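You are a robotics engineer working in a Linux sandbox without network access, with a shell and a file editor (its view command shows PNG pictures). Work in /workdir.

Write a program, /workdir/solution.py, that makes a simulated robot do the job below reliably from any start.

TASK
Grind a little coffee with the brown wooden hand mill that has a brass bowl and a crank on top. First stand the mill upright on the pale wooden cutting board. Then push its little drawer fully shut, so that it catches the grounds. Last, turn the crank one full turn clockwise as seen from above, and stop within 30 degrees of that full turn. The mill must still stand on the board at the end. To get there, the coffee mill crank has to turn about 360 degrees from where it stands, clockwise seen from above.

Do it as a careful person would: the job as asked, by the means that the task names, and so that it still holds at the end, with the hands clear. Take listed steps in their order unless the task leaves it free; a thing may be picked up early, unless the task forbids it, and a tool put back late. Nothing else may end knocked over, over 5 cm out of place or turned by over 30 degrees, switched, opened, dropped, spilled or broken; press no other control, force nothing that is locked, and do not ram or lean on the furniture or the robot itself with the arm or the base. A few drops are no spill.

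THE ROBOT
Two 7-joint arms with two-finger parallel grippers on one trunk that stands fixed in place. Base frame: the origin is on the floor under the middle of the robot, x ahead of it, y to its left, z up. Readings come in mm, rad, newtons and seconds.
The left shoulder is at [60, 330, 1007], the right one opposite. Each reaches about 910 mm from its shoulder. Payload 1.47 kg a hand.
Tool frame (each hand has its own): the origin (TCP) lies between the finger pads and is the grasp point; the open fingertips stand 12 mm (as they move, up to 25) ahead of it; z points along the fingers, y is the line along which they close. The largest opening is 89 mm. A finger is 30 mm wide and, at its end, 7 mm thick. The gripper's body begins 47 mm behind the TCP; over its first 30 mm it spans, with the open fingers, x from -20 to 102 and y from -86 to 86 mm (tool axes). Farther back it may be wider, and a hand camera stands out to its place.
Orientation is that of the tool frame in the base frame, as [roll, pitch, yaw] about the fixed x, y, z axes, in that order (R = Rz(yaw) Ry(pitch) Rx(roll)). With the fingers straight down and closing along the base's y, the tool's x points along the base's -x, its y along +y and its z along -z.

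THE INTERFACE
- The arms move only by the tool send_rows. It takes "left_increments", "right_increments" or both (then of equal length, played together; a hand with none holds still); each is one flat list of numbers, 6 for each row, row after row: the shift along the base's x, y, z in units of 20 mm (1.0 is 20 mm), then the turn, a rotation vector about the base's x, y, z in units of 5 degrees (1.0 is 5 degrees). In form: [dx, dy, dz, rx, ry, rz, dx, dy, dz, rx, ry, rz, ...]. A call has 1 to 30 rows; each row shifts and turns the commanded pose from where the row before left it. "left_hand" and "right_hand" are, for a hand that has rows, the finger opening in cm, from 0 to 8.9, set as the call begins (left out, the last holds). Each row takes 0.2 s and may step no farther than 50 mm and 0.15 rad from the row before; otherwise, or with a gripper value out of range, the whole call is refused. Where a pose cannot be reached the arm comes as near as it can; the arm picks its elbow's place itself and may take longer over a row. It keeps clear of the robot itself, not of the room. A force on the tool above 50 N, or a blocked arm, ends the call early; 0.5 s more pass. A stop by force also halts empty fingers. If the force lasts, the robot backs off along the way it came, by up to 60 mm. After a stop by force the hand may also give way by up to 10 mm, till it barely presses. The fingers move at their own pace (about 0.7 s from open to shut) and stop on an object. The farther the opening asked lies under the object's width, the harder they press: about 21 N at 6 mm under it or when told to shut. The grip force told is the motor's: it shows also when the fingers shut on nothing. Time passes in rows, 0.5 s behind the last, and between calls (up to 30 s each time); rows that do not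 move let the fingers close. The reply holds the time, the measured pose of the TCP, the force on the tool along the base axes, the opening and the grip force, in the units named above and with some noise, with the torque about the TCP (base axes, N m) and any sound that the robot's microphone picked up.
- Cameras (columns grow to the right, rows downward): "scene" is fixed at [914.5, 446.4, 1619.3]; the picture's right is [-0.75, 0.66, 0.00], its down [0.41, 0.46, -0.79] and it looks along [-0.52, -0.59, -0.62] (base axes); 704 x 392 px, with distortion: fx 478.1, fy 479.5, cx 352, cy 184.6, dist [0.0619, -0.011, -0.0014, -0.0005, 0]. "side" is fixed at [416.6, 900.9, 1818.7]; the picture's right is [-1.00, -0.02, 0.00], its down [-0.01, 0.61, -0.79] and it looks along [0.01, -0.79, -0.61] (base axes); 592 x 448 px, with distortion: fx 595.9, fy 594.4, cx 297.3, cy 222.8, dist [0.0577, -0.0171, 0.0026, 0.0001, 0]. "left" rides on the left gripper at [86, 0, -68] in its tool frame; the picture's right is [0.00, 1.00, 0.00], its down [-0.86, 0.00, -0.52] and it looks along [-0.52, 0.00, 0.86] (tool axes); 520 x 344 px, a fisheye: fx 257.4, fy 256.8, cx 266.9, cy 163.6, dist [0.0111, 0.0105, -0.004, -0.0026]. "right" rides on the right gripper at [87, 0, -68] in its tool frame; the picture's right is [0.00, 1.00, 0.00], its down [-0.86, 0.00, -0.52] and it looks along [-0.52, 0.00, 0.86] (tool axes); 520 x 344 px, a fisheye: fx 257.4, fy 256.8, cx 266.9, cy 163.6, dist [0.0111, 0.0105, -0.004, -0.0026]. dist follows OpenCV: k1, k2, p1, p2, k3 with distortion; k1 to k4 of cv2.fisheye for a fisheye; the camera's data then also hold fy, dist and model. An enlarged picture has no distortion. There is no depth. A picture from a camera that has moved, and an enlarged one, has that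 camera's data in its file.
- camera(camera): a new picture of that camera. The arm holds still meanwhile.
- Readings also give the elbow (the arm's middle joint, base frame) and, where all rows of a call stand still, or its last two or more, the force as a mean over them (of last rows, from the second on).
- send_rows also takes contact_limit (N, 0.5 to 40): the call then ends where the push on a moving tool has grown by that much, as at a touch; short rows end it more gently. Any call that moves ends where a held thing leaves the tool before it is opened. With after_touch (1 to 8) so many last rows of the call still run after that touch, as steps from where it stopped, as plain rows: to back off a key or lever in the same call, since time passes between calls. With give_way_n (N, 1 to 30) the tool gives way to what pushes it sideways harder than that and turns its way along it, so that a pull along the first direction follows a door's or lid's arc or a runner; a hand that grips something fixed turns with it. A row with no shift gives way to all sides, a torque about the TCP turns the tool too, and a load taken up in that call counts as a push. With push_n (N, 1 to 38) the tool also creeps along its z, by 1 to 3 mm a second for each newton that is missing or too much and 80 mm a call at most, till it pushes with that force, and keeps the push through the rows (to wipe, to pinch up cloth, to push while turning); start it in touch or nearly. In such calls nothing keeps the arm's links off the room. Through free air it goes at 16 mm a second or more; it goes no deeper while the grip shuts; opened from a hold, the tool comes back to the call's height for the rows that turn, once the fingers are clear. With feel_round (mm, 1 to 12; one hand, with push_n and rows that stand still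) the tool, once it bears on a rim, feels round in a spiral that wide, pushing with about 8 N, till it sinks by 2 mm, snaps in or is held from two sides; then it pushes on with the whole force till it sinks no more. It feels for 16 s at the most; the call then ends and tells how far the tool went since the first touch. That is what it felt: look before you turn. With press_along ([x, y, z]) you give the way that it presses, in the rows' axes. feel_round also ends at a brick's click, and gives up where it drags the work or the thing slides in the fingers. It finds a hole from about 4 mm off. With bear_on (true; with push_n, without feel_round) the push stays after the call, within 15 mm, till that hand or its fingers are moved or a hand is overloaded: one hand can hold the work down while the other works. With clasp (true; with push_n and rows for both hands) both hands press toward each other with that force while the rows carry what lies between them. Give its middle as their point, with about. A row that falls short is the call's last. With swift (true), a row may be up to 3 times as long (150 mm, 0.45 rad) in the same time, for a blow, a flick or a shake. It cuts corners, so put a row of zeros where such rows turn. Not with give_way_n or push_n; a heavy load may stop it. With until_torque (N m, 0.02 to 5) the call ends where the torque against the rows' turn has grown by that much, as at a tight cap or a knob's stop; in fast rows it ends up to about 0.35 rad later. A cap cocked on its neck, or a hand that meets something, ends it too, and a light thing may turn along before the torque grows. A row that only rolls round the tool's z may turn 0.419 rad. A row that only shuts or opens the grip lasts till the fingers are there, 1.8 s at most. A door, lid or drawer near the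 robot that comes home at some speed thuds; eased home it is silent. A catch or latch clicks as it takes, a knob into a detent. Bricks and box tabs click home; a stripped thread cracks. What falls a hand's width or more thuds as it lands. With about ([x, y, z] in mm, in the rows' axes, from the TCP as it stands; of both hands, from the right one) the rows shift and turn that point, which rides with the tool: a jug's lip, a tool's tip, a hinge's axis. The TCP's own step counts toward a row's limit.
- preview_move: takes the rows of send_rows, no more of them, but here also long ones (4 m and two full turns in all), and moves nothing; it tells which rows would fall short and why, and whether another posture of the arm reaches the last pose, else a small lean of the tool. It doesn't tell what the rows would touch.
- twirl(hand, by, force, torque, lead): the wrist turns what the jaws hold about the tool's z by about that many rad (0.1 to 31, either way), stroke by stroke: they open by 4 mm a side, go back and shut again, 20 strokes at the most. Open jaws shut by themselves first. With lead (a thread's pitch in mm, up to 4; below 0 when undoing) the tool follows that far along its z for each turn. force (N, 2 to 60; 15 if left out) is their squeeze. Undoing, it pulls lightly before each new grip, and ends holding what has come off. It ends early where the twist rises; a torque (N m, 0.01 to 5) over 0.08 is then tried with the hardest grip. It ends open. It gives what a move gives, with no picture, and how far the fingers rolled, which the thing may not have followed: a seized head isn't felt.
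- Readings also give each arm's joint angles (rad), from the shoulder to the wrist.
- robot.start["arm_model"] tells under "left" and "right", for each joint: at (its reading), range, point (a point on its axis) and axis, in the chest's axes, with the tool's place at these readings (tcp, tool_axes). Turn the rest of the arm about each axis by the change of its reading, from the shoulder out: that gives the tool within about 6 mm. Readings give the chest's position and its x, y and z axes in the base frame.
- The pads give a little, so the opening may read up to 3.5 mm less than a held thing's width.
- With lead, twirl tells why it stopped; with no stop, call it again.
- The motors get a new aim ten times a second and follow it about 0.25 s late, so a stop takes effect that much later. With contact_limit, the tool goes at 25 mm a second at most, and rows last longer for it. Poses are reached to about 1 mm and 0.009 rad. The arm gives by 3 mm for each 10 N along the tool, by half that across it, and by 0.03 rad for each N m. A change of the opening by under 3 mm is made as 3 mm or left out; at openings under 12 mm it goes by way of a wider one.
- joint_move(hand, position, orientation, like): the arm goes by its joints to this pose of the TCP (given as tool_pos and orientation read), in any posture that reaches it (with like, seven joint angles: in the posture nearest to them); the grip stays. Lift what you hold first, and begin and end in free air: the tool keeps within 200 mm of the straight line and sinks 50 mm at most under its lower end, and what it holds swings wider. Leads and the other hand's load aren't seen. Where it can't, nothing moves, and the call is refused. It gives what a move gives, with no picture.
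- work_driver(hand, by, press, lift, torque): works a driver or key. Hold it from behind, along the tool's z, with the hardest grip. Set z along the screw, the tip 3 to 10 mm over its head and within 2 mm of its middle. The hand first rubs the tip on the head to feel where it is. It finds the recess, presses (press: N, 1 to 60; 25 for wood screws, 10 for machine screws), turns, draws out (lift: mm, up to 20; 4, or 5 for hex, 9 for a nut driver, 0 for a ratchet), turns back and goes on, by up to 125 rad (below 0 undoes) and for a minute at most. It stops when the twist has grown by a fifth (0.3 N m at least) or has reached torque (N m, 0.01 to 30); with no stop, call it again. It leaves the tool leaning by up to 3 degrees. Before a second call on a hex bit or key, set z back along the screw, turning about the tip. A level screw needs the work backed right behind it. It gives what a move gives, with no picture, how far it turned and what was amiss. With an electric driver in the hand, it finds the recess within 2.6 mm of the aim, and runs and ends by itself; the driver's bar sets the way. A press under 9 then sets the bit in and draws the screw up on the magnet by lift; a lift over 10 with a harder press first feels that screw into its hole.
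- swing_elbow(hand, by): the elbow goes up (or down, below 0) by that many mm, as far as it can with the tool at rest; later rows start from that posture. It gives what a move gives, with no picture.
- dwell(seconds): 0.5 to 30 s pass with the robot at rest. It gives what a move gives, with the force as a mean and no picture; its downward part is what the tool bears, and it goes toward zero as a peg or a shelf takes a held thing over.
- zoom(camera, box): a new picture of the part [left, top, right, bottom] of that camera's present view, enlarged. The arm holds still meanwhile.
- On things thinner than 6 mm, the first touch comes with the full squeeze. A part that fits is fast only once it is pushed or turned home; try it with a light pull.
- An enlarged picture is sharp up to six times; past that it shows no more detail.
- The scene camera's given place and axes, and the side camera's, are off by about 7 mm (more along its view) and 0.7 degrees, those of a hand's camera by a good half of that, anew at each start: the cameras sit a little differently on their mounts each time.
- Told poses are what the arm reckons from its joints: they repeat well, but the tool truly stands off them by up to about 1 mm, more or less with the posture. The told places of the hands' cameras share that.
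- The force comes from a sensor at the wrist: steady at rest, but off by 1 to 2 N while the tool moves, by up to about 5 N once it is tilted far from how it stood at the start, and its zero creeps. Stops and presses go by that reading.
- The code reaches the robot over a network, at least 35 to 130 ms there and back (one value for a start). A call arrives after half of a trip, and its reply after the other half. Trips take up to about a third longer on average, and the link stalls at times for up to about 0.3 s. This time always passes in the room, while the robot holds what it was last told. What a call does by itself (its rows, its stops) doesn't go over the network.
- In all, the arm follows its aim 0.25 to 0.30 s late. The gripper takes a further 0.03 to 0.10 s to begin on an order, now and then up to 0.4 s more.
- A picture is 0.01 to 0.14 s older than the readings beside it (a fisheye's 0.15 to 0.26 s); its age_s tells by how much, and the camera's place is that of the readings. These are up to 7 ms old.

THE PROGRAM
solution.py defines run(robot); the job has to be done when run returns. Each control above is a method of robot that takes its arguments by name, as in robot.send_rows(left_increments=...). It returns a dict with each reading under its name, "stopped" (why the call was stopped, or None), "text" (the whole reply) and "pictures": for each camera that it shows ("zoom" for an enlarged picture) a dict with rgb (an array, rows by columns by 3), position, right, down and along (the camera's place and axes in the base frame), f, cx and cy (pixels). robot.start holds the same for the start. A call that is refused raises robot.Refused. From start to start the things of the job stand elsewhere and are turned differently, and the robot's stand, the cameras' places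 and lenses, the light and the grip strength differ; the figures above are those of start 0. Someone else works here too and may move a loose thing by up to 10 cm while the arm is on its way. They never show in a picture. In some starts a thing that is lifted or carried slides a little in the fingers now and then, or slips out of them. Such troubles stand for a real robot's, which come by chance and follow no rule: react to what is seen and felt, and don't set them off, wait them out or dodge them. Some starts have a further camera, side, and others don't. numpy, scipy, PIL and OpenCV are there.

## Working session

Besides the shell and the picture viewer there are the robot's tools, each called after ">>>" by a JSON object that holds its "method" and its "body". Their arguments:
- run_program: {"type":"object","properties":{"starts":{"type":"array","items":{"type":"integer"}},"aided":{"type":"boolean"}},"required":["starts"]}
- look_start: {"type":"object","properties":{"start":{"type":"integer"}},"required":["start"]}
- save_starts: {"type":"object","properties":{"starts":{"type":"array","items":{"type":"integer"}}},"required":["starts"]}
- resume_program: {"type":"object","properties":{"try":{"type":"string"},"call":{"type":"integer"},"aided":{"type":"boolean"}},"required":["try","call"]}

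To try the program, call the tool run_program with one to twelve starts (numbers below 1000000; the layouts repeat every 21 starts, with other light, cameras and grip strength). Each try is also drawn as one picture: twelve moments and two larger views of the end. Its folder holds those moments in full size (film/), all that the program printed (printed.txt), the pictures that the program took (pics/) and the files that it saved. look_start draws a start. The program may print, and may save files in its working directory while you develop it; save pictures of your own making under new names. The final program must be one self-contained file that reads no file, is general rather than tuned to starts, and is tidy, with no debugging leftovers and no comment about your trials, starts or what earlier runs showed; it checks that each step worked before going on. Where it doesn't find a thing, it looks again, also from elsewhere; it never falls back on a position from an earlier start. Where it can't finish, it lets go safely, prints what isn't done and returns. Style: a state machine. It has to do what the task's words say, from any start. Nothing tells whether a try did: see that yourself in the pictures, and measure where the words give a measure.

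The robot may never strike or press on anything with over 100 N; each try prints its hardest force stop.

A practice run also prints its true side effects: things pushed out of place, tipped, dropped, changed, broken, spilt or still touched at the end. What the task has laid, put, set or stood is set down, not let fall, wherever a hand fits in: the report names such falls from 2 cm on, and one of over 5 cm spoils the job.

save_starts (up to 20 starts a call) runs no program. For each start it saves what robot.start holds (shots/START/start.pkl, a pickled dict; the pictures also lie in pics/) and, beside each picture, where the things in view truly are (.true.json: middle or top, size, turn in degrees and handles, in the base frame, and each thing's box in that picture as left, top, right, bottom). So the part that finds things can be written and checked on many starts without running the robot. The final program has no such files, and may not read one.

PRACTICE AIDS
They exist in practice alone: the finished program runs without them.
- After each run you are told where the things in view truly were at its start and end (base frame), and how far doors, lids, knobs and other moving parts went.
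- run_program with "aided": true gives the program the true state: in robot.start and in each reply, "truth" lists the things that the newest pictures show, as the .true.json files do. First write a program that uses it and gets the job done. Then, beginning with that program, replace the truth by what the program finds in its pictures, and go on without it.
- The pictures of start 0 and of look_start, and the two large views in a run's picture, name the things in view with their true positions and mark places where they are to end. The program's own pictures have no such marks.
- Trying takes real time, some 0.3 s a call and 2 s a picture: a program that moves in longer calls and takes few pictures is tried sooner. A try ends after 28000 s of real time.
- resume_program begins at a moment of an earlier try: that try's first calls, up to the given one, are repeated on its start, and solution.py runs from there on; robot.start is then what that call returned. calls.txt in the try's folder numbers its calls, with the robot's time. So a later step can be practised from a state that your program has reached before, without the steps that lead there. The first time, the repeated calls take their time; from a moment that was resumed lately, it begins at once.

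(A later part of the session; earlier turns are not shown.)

```bash
cd /workdir && cat src/a_base.py src/b_vision.py
```

```text
"""Stand the hand mill on the cutting board, shut its drawer and turn its crank once, clockwise.

Lengths are in mm, angles in rad, forces in N. The mill's own frame has its origin in the middle
of its foot, z up, and the drawer opening along -y.
"""
from collections import Counter
from dataclasses import dataclass, replace
from enum import Enum, auto
from itertools import product

import cv2
import numpy as np
from scipy import ndimage
from scipy.spatial.transform import Rotation

UP = np.array([0.0, 0.0, 1.0])
DEG = np.pi / 180
HANDS = ("left", "right")
OTHER = {"left": "right", "right": "left"}
SIDE = {"left": 1, "right": -1}

WORKTOP_Z = 935.0
BOARD_HALF = np.array([65.0, 100.0])
BOARD_THICKNESS = 9.0

BOX_HALF, BOX_TOP = 60.0, 95.0
DRAWER_HALF, DRAWER_BOTTOM, DRAWER_TOP, DRAWER_WALL, DRAWER_TRAVEL = 46.5, 13.0, 55.0, 4.0, 70.0
PULL_RADIUS, PULL_LENGTH, PULL_Z = 8.0, 15.0, 34.5
RIM_RADIUS, RIM_Z, BOWL_SLOPE = 50.0, 145.0, 15.5 * DEG
BOWL_PROFILE = ((95.0, 18.0), (104.0, 30.0), (113.0, 41.0), (129.0, 45.5), (145.0, 50.0))
BAR_HALF, BAR_TOP = 4.0, 149.0
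CRANK_RADIUS, CRANK_HALF, CRANK_TOP = 78.0, 6.0, 165.0
KNOB_PROFILE = ((165.0, 5.0), (184.0, 12.5), (197.0, 14.0), (210.0, 5.0))

FULL_OPENING, SHUT_TIP = 89.0, 24.5
DRAWER_SHUT = 2.0


# ---------------------------------------------------------------- geometry

def unit(v):
    v = np.asarray(v, float)
    return v / np.linalg.norm(v, axis=-1, keepdims=True)


def wrap(angle):
    return (angle + np.pi) % (2 * np.pi) - np.pi


def heading(angle):
    """Level unit vector(s) at this angle from the x axis."""
    return np.stack([np.cos(angle), np.sin(angle), np.zeros_like(angle)], -1)


def ramp(value, low, high):
    return np.clip((value - low) / (high - low), 0.0, 1.0)


def make_pose(position=(0, 0, 0), axes=np.eye(3)):
    pose = np.eye(4)
    pose[:3, :3], pose[:3, 3] = axes, position
    return pose


def turn(rotation_vector):
    return Rotation.from_rotvec(rotation_vector).as_matrix()


def level_pose(position, yaw):
    return make_pose(position, turn(UP * yaw))


def shifted(pose, offset):
    return make_pose(pose[:3, 3] + offset, pose[:3, :3])


def apply(pose, points):
    return points @ pose[:3, :3].T + pose[:3, 3]


def apply_each(poses, points):
    """The points as carried by each of a stack of poses."""
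    return points @ poses[..., :3, :3].swapaxes(-1, -2) + poses[..., None, :3, 3]


def unapply(pose, points):
    return (points - pose[:3, 3]) @ pose[:3, :3]


def difference(start, end):
    """Shift and rotation vector, in base axes, that lead from one pose to the other."""
    return end[:3, 3] - start[:3, 3], Rotation.from_matrix(end[:3, :3] @ start[:3, :3].T).as_rotvec()


def subdivide(poses, step, turn_step):
    """The poses after the first, with more in between so that no step is longer than given."""
    result = []
    for start, end in zip(poses, poses[1:]):
        shift, twist = difference(start, end)
        count = int(np.ceil(max(np.linalg.norm(shift) / step, np.linalg.norm(twist) / turn_step, 1e-6)))
        result += [make_pose(start[:3, 3] + shift * s, turn(twist * s) @ start[:3, :3])
                   for s in np.arange(1, count + 1) / count]
    return result


def tool_axes(azimuth, tilt, roll=0.0):
    """Fingers tilted from straight down toward the azimuth; at roll 0 the camera is on top."""
    ahead = heading(azimuth)
    z = ahead * np.sin(tilt) - UP * np.cos(tilt)
    x = ahead * np.cos(tilt) + UP * np.sin(tilt)
    return np.column_stack([x, np.cross(z, x), z]) @ turn(UP * roll)


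@dataclass
class Block:
    """A cuboid between two corners, given in the frame of a pose."""
    pose: np.ndarray
    low: tuple
    high: tuple

    def distance(self, points):
        local = unapply(self.pose, points)
        gaps = np.moveaxis(np.maximum(self.low - local, local - self.high), -1, 0).copy()
        return np.sqrt(np.sum(np.maximum(gaps, 0) ** 2, axis=0)) + np.minimum(gaps.max(0), 0)

    def hides(self, points, eye):
        local = unapply(self.pose, points)
        ray = unapply(self.pose, eye) - local + 1e-9
        a, b = (np.add(self.low, 0.6) - local) / ray, (np.add(self.high, -0.6) - local) / ray
        return np.maximum(np.minimum(a, b).max(-1), 0) < np.minimum(np.maximum(a, b).min(-1), 1)

    def points(self, count=2):
        """A grid through the block; by default its corners."""
        return apply(self.pose, np.array(list(product(*np.linspace(self.low, self.high, count).T))))


@dataclass
class Round:
    """A body of revolution about the z axis of a pose, given as (height, radius) pairs."""
    pose: np.ndarray
    profile: tuple

    def distance(self, points):
        local = unapply(self.pose, points)
        heights, radii = np.transpose(self.profile)
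        across = np.hypot(local[..., 0], local[..., 1]) - np.interp(local[..., 2], heights, radii)
        along = np.maximum(heights[0] - local[..., 2], local[..., 2] - heights[-1])
        return np.hypot(np.maximum(across, 0), np.maximum(along, 0)) + np.minimum(np.maximum(across, along), 0)

    def hides(self, points, eye):
        local = unapply(self.pose, points)
        ray = unapply(self.pose, eye) - local + 1e-9
        hidden = np.zeros(points.shape[:-1], bool)
        for height, radius in self.profile:
            share = (height - 0.5 - local[..., 2]) / ray[..., 2]
            crossing = local[..., :2] + ray[..., :2] * share[..., None]
            hidden |= (share > 0) & (np.linalg.norm(crossing, axis=-1) < radius)
        return hidden


def finger_blocks(pose, opening):
    """The two fingers; they move forward as they close."""
    tip = np.interp(opening, (0, 30, 60, FULL_OPENING), (SHUT_TIP, 23.0, 19.0, 11.5))
    near = opening / 2
    return [Block(pose, (-15, near, tip - 42), (15, near + 7.5, tip)),
            Block(pose, (-15, -near - 7.5, tip - 42), (15, -near, tip))]


def palm_blocks(pose, opening):
    """Finger links, gripper body, the box on its back, camera bracket and camera."""
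    near = opening / 2
    return [Block(pose, (-16, near, -40), (16, near + 26, -16)),
            Block(pose, (-16, -near - 26, -40), (16, -near, -16)),
            Block(pose, (-16, -near - 44, -75), (16, near + 44, -40)),
            Block(pose, (-30, -52, -140), (30, 52, -50)),
            Block(pose, (-58, -20, -135), (-30, 20, -80)),
            Block(pose, (30, -8, -125), (80, 8, -80)),
            Block(pose, (72, -18, -100), (112, 18, -58)),
            Block(pose, (-45, -45, -260), (45, 45, -140))]


HAND_POINTS = np.concatenate([block.points(3) for blocks in (finger_blocks, palm_blocks)
                              for block in blocks(np.eye(4), 0.0)])


def hidden_by(solids, points, eye):
    hidden = np.zeros(points.shape[:-1], bool)
    for solid in solids:
        hidden |= solid.hides(points, eye)
    return hidden


def distance_to(solids, points):
    return np.min([solid.distance(points) for solid in solids], axis=0)


def outline(*corners, closed=False, spacing=5.0):
    """Samples along a polyline: for each, a point and a second one a millimetre farther on."""
    corners = np.array(corners + corners[:1] if closed else corners, float)
    samples = []
    for a, b in zip(corners, corners[1:]):
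        count = max(1, round(np.linalg.norm(b - a) / spacing))
        points = a + np.outer((np.arange(count) + 0.5) / count, b - a)
        samples.append(np.stack([points, points + unit(b - a)], 1))
    return np.concatenate(samples)


def circle(centre, radius, count, u=(1, 0, 0), v=(0, 1, 0)):
    angles = np.arange(count)[:, None] * 2 * np.pi / count + [0, 1 / radius]
    return centre + radius * (np.cos(angles)[..., None] * u + np.sin(angles)[..., None] * v)


def rectangle(x0, x1, y0, y1, z, spacing=5.0):
    return outline((x0, y0, z), (x1, y0, z), (x1, y1, z), (x0, y1, z), closed=True, spacing=spacing)


def box_edges(inset=0.0):
    h, top = BOX_HALF - inset, BOX_TOP - inset
    uprights = [outline((x, y, inset + 4), (x, y, top), spacing=7) for x in (-h, h) for y in (-h, h)]
    return np.concatenate([rectangle(-h, h, -h, h, top), rectangle(-h, h, -h, h, inset, 8), *uprights])


def drawer_edges():
    w, y = DRAWER_HALF, -BOX_HALF
    front = outline((w, y, DRAWER_BOTTOM), (w, y, DRAWER_TOP), (-w, y, DRAWER_TOP), (-w, y, DRAWER_BOTTOM))
    sides = [outline((x, y, z), (x, y + DRAWER_TRAVEL, z)) for x in (-w, w) for z in (DRAWER_BOTTOM, DRAWER_TOP)]
    pull = circle((0, y - PULL_LENGTH + 1, PULL_Z), PULL_RADIUS, 20, v=(0, 0, 1))
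    inner = outline((DRAWER_WALL - w, y + DRAWER_WALL, DRAWER_TOP), (w - DRAWER_WALL, y + DRAWER_WALL, DRAWER_TOP))
    return np.concatenate([front, inner, pull, *sides])


def crank_edges():
    height, radius = KNOB_PROFILE[2]
    return np.concatenate([rectangle(-7, CRANK_RADIUS + 7, -CRANK_HALF, CRANK_HALF, CRANK_TOP - 1),
                           circle((CRANK_RADIUS, 0, height), radius, 24)])


BAR_EDGES = np.concatenate([outline((x, -48, BAR_TOP), (x, 48, BAR_TOP), spacing=7) for x in (-BAR_HALF, BAR_HALF)])
RIM_EDGES = circle((0, 0, RIM_Z), RIM_RADIUS, 64)
BOWL_POINTS = np.concatenate([circle((0, 0, height), radius, 32)[:, 0] for height, radius in BOWL_PROFILE[1:]])
BOX_EDGES, DRAWER_EDGES, CRANK_EDGES = box_edges(), drawer_edges(), crank_edges()
BODY_EDGES = np.concatenate([BOX_EDGES, RIM_EDGES, BAR_EDGES])
CORE_POINTS = np.concatenate([box_edges(5.0), circle((0, 0, RIM_Z - 3), RIM_RADIUS - 5, 32)])[:, 0]


@dataclass
class Mill:
    pose: np.ndarray
    drawer: float   # how far it stands out
    crank: float    # its angle in the mill's frame, anticlockwise from x

    @property
    def foot(self):
        return self.pose[:3, 3]

    @property
    def yaw(self):
        return np.arctan2(self.pose[1, 0], self.pose[0, 0])

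    @property
    def tilt(self):
        return np.arccos(min(1.0, self.pose[2, 2]))

    @property
    def drawer_pose(self):
        return self.pose @ make_pose((0, -self.drawer, 0))

    @property
    def crank_pose(self):
        return self.pose @ level_pose((0, 0, 0), self.crank)

    def changed(self, by):
        """The mill after a shift (3), a rotation about its foot (3), a drawer slide and a crank turn."""
        return Mill(make_pose(self.foot + by[:3], turn(by[3:6]) @ self.pose[:3, :3]),
                    self.drawer + by[6], self.crank + by[7])

    def edges(self):
        return np.concatenate([apply(self.pose, BODY_EDGES), apply(self.drawer_pose, DRAWER_EDGES),
                               apply(self.crank_pose, CRANK_EDGES)])

    def parts(self):
        h = BOX_HALF
        return {
            "box": Block(self.pose, (-h, -h, 0), (h, h, BOX_TOP)),
            "drawer": Block(self.drawer_pose, (-DRAWER_HALF, -h, DRAWER_BOTTOM), (DRAWER_HALF, 20, DRAWER_TOP)),
            "pull": Block(self.drawer_pose, (-6, -h - PULL_LENGTH + 2, PULL_Z - 6), (6, -h, PULL_Z + 6)),
            "bowl": Round(self.pose, BOWL_PROFILE),
            "bar": Block(self.pose, (-BAR_HALF, -RIM_RADIUS, RIM_Z), (BAR_HALF, RIM_RADIUS, BAR_TOP)),
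            "arm": Block(self.crank_pose, (-7, -CRANK_HALF, CRANK_TOP - 5), (CRANK_RADIUS + 7, CRANK_HALF, CRANK_TOP - 1)),
            "knob": Round(self.crank_pose @ make_pose((CRANK_RADIUS, 0, 0)), KNOB_PROFILE),
        }

    def solids(self, but=()):
        return [solid for name, solid in self.parts().items() if name not in but]

    def knob(self):
        """Points on the crank's knob."""
        heights = np.linspace(KNOB_PROFILE[0][0], KNOB_PROFILE[-1][0], 8)
        radii = np.interp(heights, *np.transpose(KNOB_PROFILE))
        rings = [circle((CRANK_RADIUS, 0, z), radius, 16)[:, 0] for z, radius in zip(heights, radii)]
        return apply(self.crank_pose, np.concatenate(rings))

    def hull(self, but=()):
        """Points on the parts that a hand could run into."""
        parts = {"box": apply(self.pose, BOX_EDGES[::2, 0]), "bowl": apply(self.pose, BOWL_POINTS),
                 "bar": apply(self.pose, BAR_EDGES[:, 0]), "drawer": apply(self.drawer_pose, DRAWER_EDGES[::3, 0]),
                 "arm": apply(self.crank_pose, CRANK_EDGES[::2, 0]), "knob": self.knob()[::3]}
        return np.concatenate([points for name, points in parts.items() if name not in but])

    def footprint(self):
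        """Points round the box and the open drawer, in the mill's frame."""
        h = BOX_HALF
        return np.concatenate([rectangle(-h, h, -h, h, 0, 12)[:, 0],
                               rectangle(-DRAWER_HALF, DRAWER_HALF, -h - self.drawer - 8, -h, 0, 12)[:, 0]])


@dataclass
class Board:
    pose: np.ndarray    # the middle of its top

    @property
    def middle(self):
        return self.pose[:3, 3]

    @property
    def yaw(self):
        return np.arctan2(self.pose[1, 0], self.pose[0, 0])

    def solid(self):
        return Block(self.pose, (*-BOARD_HALF, -BOARD_THICKNESS), (*BOARD_HALF, 0))

    def gap(self, points):
        """How far the points lie beside the board, seen from above (below 0: over it)."""
        return (np.abs(unapply(self.pose, points)[..., :2]) - BOARD_HALF).max(-1)

    def overhang(self, mill):
        """How far the corners of the mill's foot stand out over the board's edge (below 0: inside)."""
        corners = apply(mill.pose, BOX_HALF * np.array([[1, 1, 0], [1, -1, 0], [-1, 1, 0], [-1, -1, 0]]))
        return float(self.gap(corners).max())


# ---------------------------------------------------------------- vision

MAP_STEP = 3.0
MAP_X = np.arange(440.0, 960.0, MAP_STEP)
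MAP_Y = np.arange(-560.0, 560.0, MAP_STEP)
MAP_POINTS = np.stack([*np.meshgrid(MAP_X, MAP_Y, indexing="ij"), np.zeros((len(MAP_X), len(MAP_Y)))], -1)

# The silhouette of the open finger on the tool's +y side, as its own camera sees it.
FINGER_EDGES = np.concatenate([
    outline((-15.0, 44.5, -24), (-15.0, 44.5, 8), spacing=2),
    outline((-12, 44.5, 10.5), (12, 44.5, 10.5), spacing=2),
    outline((15, 46.5, 11.0), (15, 50.5, 11.0), spacing=0.7),
    outline((15, 51.5, 9), (15, 51.5, -2), spacing=2),
    outline((15, 52.5, -9), (15, 52.5, -26), spacing=2)])
FINGER_EDGES = np.concatenate([FINGER_EDGES, FINGER_EDGES[:, ::-1] * [1, -1, 1]])

# How far a fit may move the mill: shift (3), rotation (3), drawer and crank.
STANDING = (8, 8, 0.3, 1e-4, 1e-4, 0.1, 6, 0.15)
ASKEW = (8, 8, 6, 0.07, 0.07, 0.1, 6, 0.15)
GOOD_FIT = 0.44


class View:
    """A picture, as log brightness, redness and yellowness, with its camera."""

    def __init__(self, picture, tool, mount=np.zeros(6), robot_parts=(), worktop=None):
        self.picture, self.tool, self.robot_parts = picture, tool, robot_parts
        self.given = make_pose(picture["position"], np.column_stack([picture[k] for k in ("right", "down", "along")]))
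        self.pose = self.camera(mount)
        self.eye = self.pose[:3, 3]
        log = np.log(cv2.GaussianBlur(picture["rgb"].astype(np.float32), (0, 0), 0.7) + 8)
        red = log[..., 0] - log[..., 1]
        self.colour = np.dstack([log[..., 1], red, log[..., 1] - log[..., 2] - 1.3 * red]).astype(np.float32)
< truncated lines 375-467 >
...1] - pixels[:, 0], axis=1), 80)
            width = max(reach * zoom, 1.5)
            normal, offsets, strength = edge_profiles(view, pixels, np.ceil(2 * width), measure)
            before, middle, after = strength[:, :-2], strength[:, 1:-1], strength[:, 2:]
            merit = np.where((middle >= before) & (middle > after), np.sqrt(np.minimum(middle, 0.6)), 0)
            merit *= (middle > 0.06) * np.exp(-0.5 * (offsets[1:-1] / width) ** 2)
            pick = (np.arange(len(pixels)), merit.argmax(1))
            bend = np.minimum(before[pick] - 2 * middle[pick] + after[pick], -1e-6)
            miss = offsets[1:-1][pick[1]] + 0.25 * np.clip((before[pick] - after[pick]) / bend, -1, 1)
            noise = max(0.7, 0.6 * zoom, 0.002 * view.picture["f"])
            slope = [np.sum((project(view, change + step)[chosen, 0] - pixels[:, 0]) * normal, axis=1) * 1e3
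                     for step in np.diag(spread) * 1e-3]
            slopes.append(np.transpose(slope) / noise)
            misses.append(miss / noise)
            weights.append(np.minimum(middle[pick] / 0.3, 1) * (merit[pick] > 0))
        if not slopes:
            return change, 0.0
        slope, miss, weight = np.concatenate(slopes), np.concatenate(misses), np.concatenate(weights)
        step = np.zeros(len(spread))
        for tolerance in np.linspace(max(reach, 1.0), 1.0, 5):
            trust = 0.15 * weight / (1 + ((miss - slope @ step) / tolerance) ** 2)
            step = np.linalg.solve(slope.T @ (slope * trust[:, None]) + np.eye(len(spread)),
                                   slope.T @ (trust * miss) - change / spread)
        change = change + step * spread
        support = float(np.mean((weight > 0.4) & (np.abs(miss - slope @ step) < 1.5)))
    return change, support


def calibrate_mount(views):
    """How a hand's camera sits off its given place, from where it sees the open fingers."""
    def fingers(view, mount):
        return view.project(apply(view.tool, FINGER_EDGES), view.camera(mount))

    def contrast(shift):
        strengths = [edge_profiles(view, fingers(view, np.r_[shift, 0, 0, 0]), 2, dark_inside)[2] for view in views]
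        return sum(np.minimum(strength.max(1), 0.5).mean() for strength in strengths)

    start = np.r_[max(product(np.arange(-9, 9.1, 1.5), np.arange(-9, 9.1, 1.5), np.arange(-12, 12.1, 3)),
                      key=contrast), 0, 0, 0]
    change, support = fit_outlines(views, lambda view, by: fingers(view, start + by),
                                   lambda view, by: np.ones(len(FINGER_EDGES), bool),
                                   [3, 3, 4, 0.003, 0.003, 0.005], dark_inside, (2, 1.5, 1, 1))
    return start + change, support


def fit_mill(views, mill, spread, reaches=(7, 5, 3.5, 2.5, 1.5, 1.5)):
    """The fitted mill, and how well it fits: its outline has to lie on edges, and the inside be of its colours."""
    def visible(view, by):
        moved = mill.changed(by)
        return view.shows(moved.edges()[:, 0], moved.solids())

    change, support = fit_outlines(views, lambda view, by: view.project(mill.changed(by).edges()),
                                   visible, spread, any_edge, reaches)
    fitted = mill.changed(change)
    hollow = share_like(views, apply(fitted.pose, CORE_POINTS), lambda colour: mill_likeness(colour) < 0.3)
    return fitted, support - hollow / 2


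def stencil(yaw, half):
    """A turned rectangle on a patch of the map's grid."""
    ticks = np.arange(-159, 160, MAP_STEP)
    points = unapply(level_pose((0, 0, 0), yaw), np.stack(np.meshgrid(ticks, ticks, [0], indexing="ij"), -1)[:, :, 0])
    return ramp((np.abs(points[..., :2]) - half).max(-1), MAP_STEP / 2, -MAP_STEP / 2)


def mean_under(grid, patch):
    return cv2.filter2D(grid.astype(float), -1, patch / patch.sum(), borderType=cv2.BORDER_CONSTANT)


def wood_likeness(colour):
    return ramp(colour[..., 1], 0.07, 0.18) * ramp(colour[..., 1], 1.1, 0.8) * ramp(colour[..., 0], -0.2, -0.5)


def brass_likeness(colour):
    return ramp(colour[..., 2], 0.12, 0.3) * ramp(colour[..., 1], -0.25, -0.1)


def mill_likeness(colour):
    return np.maximum.reduce([wood_likeness(colour), brass_likeness(colour), ramp(colour[..., 0], -1.2, -1.7)])


def filled_with_mill(views, heights):
    """On the map: +1 where the mill may fill all these heights, -1 where a camera sees it doesn't."""
    total, count = 0.0, 1e-6
    for view in views:
        levels = [view.level(z) for z in heights]
        likeness = np.min([np.where(seen, mill_likeness(colour - view.worktop), 1) for colour, seen in levels], axis=0)
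        weight = np.mean([seen for _, seen in levels], axis=0) * (2 - likeness)
        total, count = total + weight * (2 * likeness - 1), count + weight
    return total / np.maximum(count, 1)


def outline_strength(views, samples, solids, reach=2):
    """Mean edge strength along these samples, where the pictures show them."""
    strengths = [np.zeros(3)]
    for view in views:
        shown = view.shows(samples[:, 0], solids)
        if shown.any():
            strengths.append(edge_profiles(view, view.project(samples[shown]), reach, any_edge)[2].max(1))
    return float(np.minimum(np.concatenate(strengths), 0.5).mean())


def share_like(views, points, likeness, solids=()):
    """How much these points have a colour (0 to 1), over the pictures that show them."""
    values = [likeness(view.sample(view.project(points)) - view.worktop)[view.shows(points, solids)] for view in views]
    return np.concatenate(values).sum() / max(sum(map(len, values)), len(points))


def find_crank(views, mill):
    """The crank's angle at which a brass arm and a wooden knob show best."""
    arm = np.array([[x, 0, CRANK_TOP] for x in range(15, 70, 5)])
    knob = circle((CRANK_RADIUS, 0, KNOB_PROFILE[2][0]), 8, 12)[:, 0]

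    def merit(angle):
        pose = replace(mill, crank=angle).crank_pose
        return (4 * outline_strength(views, apply(pose, CRANK_EDGES), (), 1)
                + share_like(views, apply(pose, arm), brass_likeness)
                + share_like(views, apply(pose, knob), wood_likeness))

    return max(np.arange(-180, 180, 3) * DEG, key=merit)


def find_drawer(views, mill):
    """How well the pictures show the drawer on this side of the mill, and how far out it stands."""
    ticks = np.arange(-240, 241, 5.0)
    ground = mill.foot + np.array(list(product(ticks, ticks, [0.0])))
    body = mill.solids(but=("drawer", "pull"))
    backdrops = [ground[view.shows(ground, body)] for view in views]
    votes = [2 * mill_likeness(view.sample(view.project(points)) - view.worktop) - 1
             for view, points in zip(views, backdrops)]
    pull = np.array(list(product((-4, 0, 4), -BOX_HALF - np.array([4, 8, 12]), [PULL_Z + 3])))
    label = np.array(list(product(range(-24, 25, 8), [-BOX_HALF], (62, 68, 74))))

    def merit(travel):
        moved = replace(mill, drawer=travel)
        drawer = moved.parts()["drawer"]
        covered = [vote[drawer.hides(points, view.eye)].sum() for view, points, vote in zip(views, backdrops, votes)]
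        return (np.mean(covered) / 200
                + 4 * outline_strength(views, apply(moved.drawer_pose, DRAWER_EDGES), moved.solids(), 1)
                + share_like(views, apply(moved.drawer_pose, pull), brass_likeness, moved.solids(but=("pull",))))

    best, travel = max((merit(travel), travel) for travel in np.arange(0, DRAWER_TRAVEL, 3.0))
    bar = 4 * outline_strength(views, apply(mill.pose, BAR_EDGES), (), 1)
    return best + bar + share_like(views, apply(mill.pose, label), brass_likeness, body), travel


def rim_places(views, foot_z, count=3):
    """The likeliest places of the mill: a ring at the rim's height, with a dark body under it."""
    ticks = np.arange(-60, 61, MAP_STEP)
    offset = ticks[:, None] + 1j * ticks + 1e-6
    ring = np.exp(-0.5 * ((np.abs(offset) - RIM_RADIUS) / 2.5) ** 2)
    ring = ring / ring.sum() * (offset / np.abs(offset)) ** 2
    score = 0.5 * mean_under(filled_with_mill(views, foot_z + np.array([12, 50, 88, 140])), np.abs(offset) < 45)
    for view in views:
        colour, seen = view.level(foot_z + RIM_Z)
        slope = np.gradient(colour, axis=0) + 1j * np.gradient(colour, axis=1)
        across = seen * (slope ** 2).sum(-1) / ((np.abs(slope) ** 2).sum(-1) + 0.01)
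        score += (cv2.filter2D(across.real, -1, ring.real) + cv2.filter2D(across.imag, -1, ring.imag)) / len(views)
    places = []
    for _ in range(count):
        best = MAP_POINTS[np.unravel_index(score.argmax(), score.shape)]
        places.append(best + UP * foot_z)
        score[np.linalg.norm(MAP_POINTS - best, axis=-1) < 15] = -np.inf
    return places


def mill_at(views, foot, former=None):
    """The mill that best explains the pictures if it stands at about this place."""
    def body_merit(yaw):
        mill = Mill(level_pose(foot, yaw), 0.0, 0.0)
        return outline_strength(views, apply(mill.pose, BODY_EDGES), mill.solids(but=("drawer", "pull", "arm", "knob")))

    yaw = max(np.arange(0, 90, 4) * DEG, key=body_merit)
    crank = find_crank(views, Mill(level_pose(foot, 0.0), 0.0, 0.0))
    sides = []
    for side in yaw + np.arange(4) * np.pi / 2:
        mill = Mill(level_pose(foot, side), 0.0, wrap(crank - side))
        merit, mill.drawer = find_drawer(views, mill)
        if former is not None:
            merit, mill.drawer = merit + 0.5 * np.cos(side - former.yaw), former.drawer
        sides.append((merit, mill))
    return fit_mill(views, max(sides, key=lambda side: side[0])[1], STANDING)[0]


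def refine_mill(views, mill, board):
    """Fit a mill whose place is roughly known, resting on the board, on the worktop or on both."""
    spread = STANDING
    if board.gap(mill.foot) < -10:
        height = board.middle[2]
    elif board.gap(apply(mill.pose, BOX_EDGES[:, 0])).min() > 0:
        height = WORKTOP_Z
    else:
        height, spread = WORKTOP_Z + BOARD_THICKNESS / 2, ASKEW
    mill, _ = fit_mill(views, replace(mill, pose=level_pose((*mill.foot[:2], height), mill.yaw)), spread)
    if any(view.shows(mill.knob()).mean() > 0.5 for view in views):
        mill = replace(mill, crank=find_crank(views, mill))
    pull = apply(mill.drawer_pose, np.array([[0, -BOX_HALF - PULL_LENGTH, PULL_Z + PULL_RADIUS]]))
    if any(view.shows(pull, mill.solids()).all() for view in views):
        mill = replace(mill, drawer=find_drawer(views, mill)[1])
    return fit_mill(views, mill, spread, (3, 2, 1.5, 1.5))


def confirm_mill(views, mill):
    """The mill, fitted anew, if the pictures show it about where it is thought to be; else None."""
    fitted, quality = fit_mill(views, mill, STANDING)
    return replace(fitted, crank=mill.crank) if quality > GOOD_FIT else None


def find_held_mill(views, mill, tool):
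    """The mill as it hangs from the fingers, about which it may have tipped; or None."""
    pinch = apply(tool, UP * 10)
    sag = np.cross(UP, unit((mill.foot - pinch) * [1, 1, 0]))
    tips = [make_pose(pinch, turn(sag * angle * DEG)) @ make_pose(-pinch) for angle in (0, 4, 8)]
    fits = [fit_mill(views, replace(mill, pose=tip @ mill.pose), ASKEW) for tip in tips]
    mill, quality = max(fits, key=lambda fit: fit[1])
    return mill if quality > GOOD_FIT else None


def find_mill(views, board, former):
    """The standing mill, or None. It is looked for where it was, and wherever a rim shows."""
    mill, quality = refine_mill(views, former, board)
    for place in rim_places(views, mill.foot[2]):
        if quality < GOOD_FIT or np.linalg.norm((place - mill.foot)[:2]) > 8:
            other = refine_mill(views, mill_at(views, place, former), board)
            mill, quality = max((mill, quality), other, key=lambda fit: fit[1])
        if quality > GOOD_FIT + 0.1:
            break
    return mill if quality > GOOD_FIT else None


def board_evidence(views, solids):
    """On the map: +1 where the board's yellower wood shows, -1 where the worktop's does, else 0."""
    total, count = 0.0, 0.0
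    for view in views:
        colour, seen = view.level(WORKTOP_Z + BOARD_THICKNESS / 2, solids)
        bright, red, yellow = np.moveaxis(colour - view.worktop, -1, 0)
        steep = unit(view.eye - MAP_POINTS - UP * WORKTOP_Z)[..., 2] > np.sin(24 * DEG)
        wood = (ndimage.binary_erosion(seen, iterations=2) & steep
                & (bright > -1) & (np.abs(red) < 0.15) & (np.abs(yellow - 0.05) < 0.25))
        total += wood * (2 * ramp(yellow - 0.15 * np.maximum(bright, -0.4), 0.02, 0.09) - 1)
        count += wood
    return total / np.maximum(count, 1)


def find_board(views, solids, former=None):
    """The board, or None. A former finding is kept unless the pictures clearly speak against it."""
    evidence = board_evidence(views, solids)
    yaws = np.arange(0, 180, 2) * DEG
    scores = []
    for yaw in yaws:
        inside = stencil(yaw, BOARD_HALF)
        around = stencil(yaw, BOARD_HALF + 25) - inside
        scores.append(mean_under(evidence, inside) - 0.5 * mean_under(np.maximum(evidence, 0), around))
    scores = np.array(scores)
    if former is not None:
        away = (np.linalg.norm((MAP_POINTS - former.middle)[..., :2], axis=-1)
                + 50 * np.abs(wrap(2 * (yaws - former.yaw)))[:, None, None])
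        scores -= away / 4000 + ramp(away, 170, 300)
        if scores.max() < scores[away < 9].max() + 0.07:
            return former
    elif scores.max() < 0.35:
        return None
    k, i, j = np.unravel_index(scores.argmax(), scores.shape)
    return Board(level_pose((MAP_X[i], MAP_Y[j], WORKTOP_Z + BOARD_THICKNESS), yaws[k]))


class Worktop:
    """The free strip between the worktop's front edge and the other things on it."""

    def __init__(self, views, mill, board):
        bare, covered = False, False
        for view in views:
            colour, seen = view.level(WORKTOP_Z, [*mill.solids(), board.solid()])
            seen = ndimage.binary_erosion(seen, iterations=9, border_value=1)
            colour = cv2.medianBlur(colour - view.worktop, 3)
            like = ((colour[..., 0] > -1.0) & (np.abs(colour[..., 1] - 0.04) < 0.13) & (np.abs(colour[..., 2]) < 0.14)
                    & (any_edge(np.gradient(colour, axis=0)) < 0.1))
            bare, covered = bare | (seen & like), covered | (seen & ~like)
        share = bare.sum(1) / np.maximum((bare | covered).sum(1), 1)
        first = np.argmax(ndimage.minimum_filter1d(share, 15, origin=-7) > 0.75)
        self.edge = min(MAP_X[first], mill.foot[0], board.middle[0])
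        covered[:first + 6] = False
        taken = np.logical_or.accumulate(ndimage.binary_opening(covered, np.ones((2, 4))), axis=0)
        usual_depth = int(np.median((~taken).sum(0)))
        taken[usual_depth:] |= ~bare[usual_depth:]
        self.room = ndimage.distance_transform_edt(~taken) * MAP_STEP

    def clearance(self, points):
        cells = (points[..., :2] - [MAP_X[0], MAP_Y[0]]) / MAP_STEP
        return ndimage.map_coordinates(self.room, np.moveaxis(cells, -1, 0), order=1, mode="nearest")
```

```bash
cd /workdir && sed -n 30,130p src/b_vision.py
```

```text
        self.pose = self.camera(mount)
        self.eye = self.pose[:3, 3]
        log = np.log(cv2.GaussianBlur(picture["rgb"].astype(np.float32), (0, 0), 0.7) + 8)
        red = log[..., 0] - log[..., 1]
        self.colour = np.dstack([log[..., 1], red, log[..., 1] - log[..., 2] - 1.3 * red]).astype(np.float32)
        self.worktop = self.worktop_colour() if worktop is None else worktop

    def camera(self, mount):
        """The camera's pose, if it sits off its given place by this shift and rotation."""
        return self.given @ make_pose(mount[:3], turn(mount[3:]))

    def project(self, points, pose=None):
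        p = self.picture
        x, y, z = np.moveaxis(unapply(self.pose if pose is None else pose, points), -1, 0)
        k = p.get("dist")
        if p.get("model") == "fisheye":
            radius = np.hypot(x, y) + 1e-9
            angle = np.minimum(np.arctan2(radius, z), 1.5)
            scale = angle * np.polyval([k[3], k[2], k[1], k[0], 1], angle ** 2) / radius
            x, y = x * scale, y * scale
        else:
            x, y = x / np.maximum(z, 1), y / np.maximum(z, 1)
            if k is not None:
                r2 = np.minimum(x * x + y * y, 2.0)
                scale = np.polyval([k[4], k[1], k[0], 1], r2)
                x, y = (x * scale + 2 * k[2] * x * y + k[3] * (r2 + 2 * x * x),
                        y * scale + 2 * k[3] * x * y + k[2] * (r2 + 2 * y * y))
        return np.stack([p["cx"] + p["f"] * x, p["cy"] + p.get("fy", p["f"]) * y], -1)

    def sample(self, pixels):
        flat = pixels.reshape(len(pixels), -1, 2).astype(np.float32)
        values = cv2.remap(self.colour, flat, None, cv2.INTER_LINEAR, borderMode=cv2.BORDER_REPLICATE)
        return values.reshape(*pixels.shape[:-1], 3)

    def in_frame(self, pixels):
        height, width = self.colour.shape[:2]
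        inside = ((pixels > 2) & (pixels < [width - 3, height - 3])).all(-1)
        if self.picture.get("model") == "fisheye":
            inside &= np.linalg.norm(pixels - [width / 2, height / 2], axis=-1) < 0.52 * width
        return inside

    def shows(self, points, solids=()):
        return self.in_frame(self.project(points)) & ~hidden_by([*self.robot_parts, *solids], points, self.eye)

    def level(self, z, solids=()):
        """The picture laid on the map's grid at this height, and where on it the camera sees."""
        points = MAP_POINTS + UP * z
        return self.sample(self.project(points)), self.shows(points, solids)

    def worktop_colour(self):
        """The commonest colour among the bright and warm things at the worktop's height."""
        colour, seen = self.level(WORKTOP_Z)
        colour = colour[seen & (MAP_POINTS[..., 0] > 600) & (MAP_POINTS[..., 0] < 820)]
        if len(colour) < 200:
            colour = self.colour.reshape(-1, 3)
        colour = colour[colour[:, 0] > np.percentile(colour[:, 0], 85) - 0.5]
        warmth = colour[:, 2] + 2.3 * colour[:, 1]
        colour = colour[warmth > np.percentile(warmth, 85) - 0.3]
        middle = np.median(colour, axis=0)
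        return np.median(colour[colour[:, 2] < middle[2] + 0.04], axis=0)


def any_edge(gradient):
    return np.linalg.norm(gradient * [1.0, 1.5, 1.0], axis=-1)


def dark_inside(gradient):
    return np.maximum(-gradient[..., 0], 0)


def edge_profiles(view, pixels, reach, measure):
    """Edge strength across each outline sample, up to reach pixels to either side."""
    along = unit(pixels[:, 1] - pixels[:, 0] + 1e-9)
    normal = np.column_stack([-along[:, 1], along[:, 0]])
    offsets = np.arange(-reach - 1, reach + 1.1, 0.5)
    across = pixels[:, None, 0] + offsets[:, None] * normal[:, None]
    colour = np.mean([view.sample(across + side * along[:, None]) for side in (-1.5, 0, 1.5)], axis=0)
    return normal, offsets[2:-2], measure(colour[:, 4:] - colour[:, :-4])


def fit_outlines(views, project, visible, spread, measure, reaches):
    """Move a model until its outline lies on the edges in the pictures.

    project(view, change) gives the outline samples in pixels, visible(view, change) tells which of
    them count, and spread is how far each parameter may be expected to change. The search across
    the outline narrows by reaches (mm). Returns the change, and the share of samples on an edge.
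    """
    spread = np.asarray(spread, float)
    change = np.zeros(len(spread))
    support = 0.0
    for reach in reaches:
        slopes, misses, weights = [], [], []
        for view in views:
            chosen = visible(view, change)
            if chosen.sum() < 5:
                continue
            pixels = project(view, change)[chosen]
            zoom = np.percentile(np.linalg.norm(pixels[:, 1] - pixels[:, 0], axis=1), 80)
            width = max(reach * zoom, 1.5)
            normal, offsets, strength = edge_profiles(view, pixels, np.ceil(2 * width), measure)
            before, middle, after = strength[:, :-2], strength[:, 1:-1], strength[:, 2:]
```

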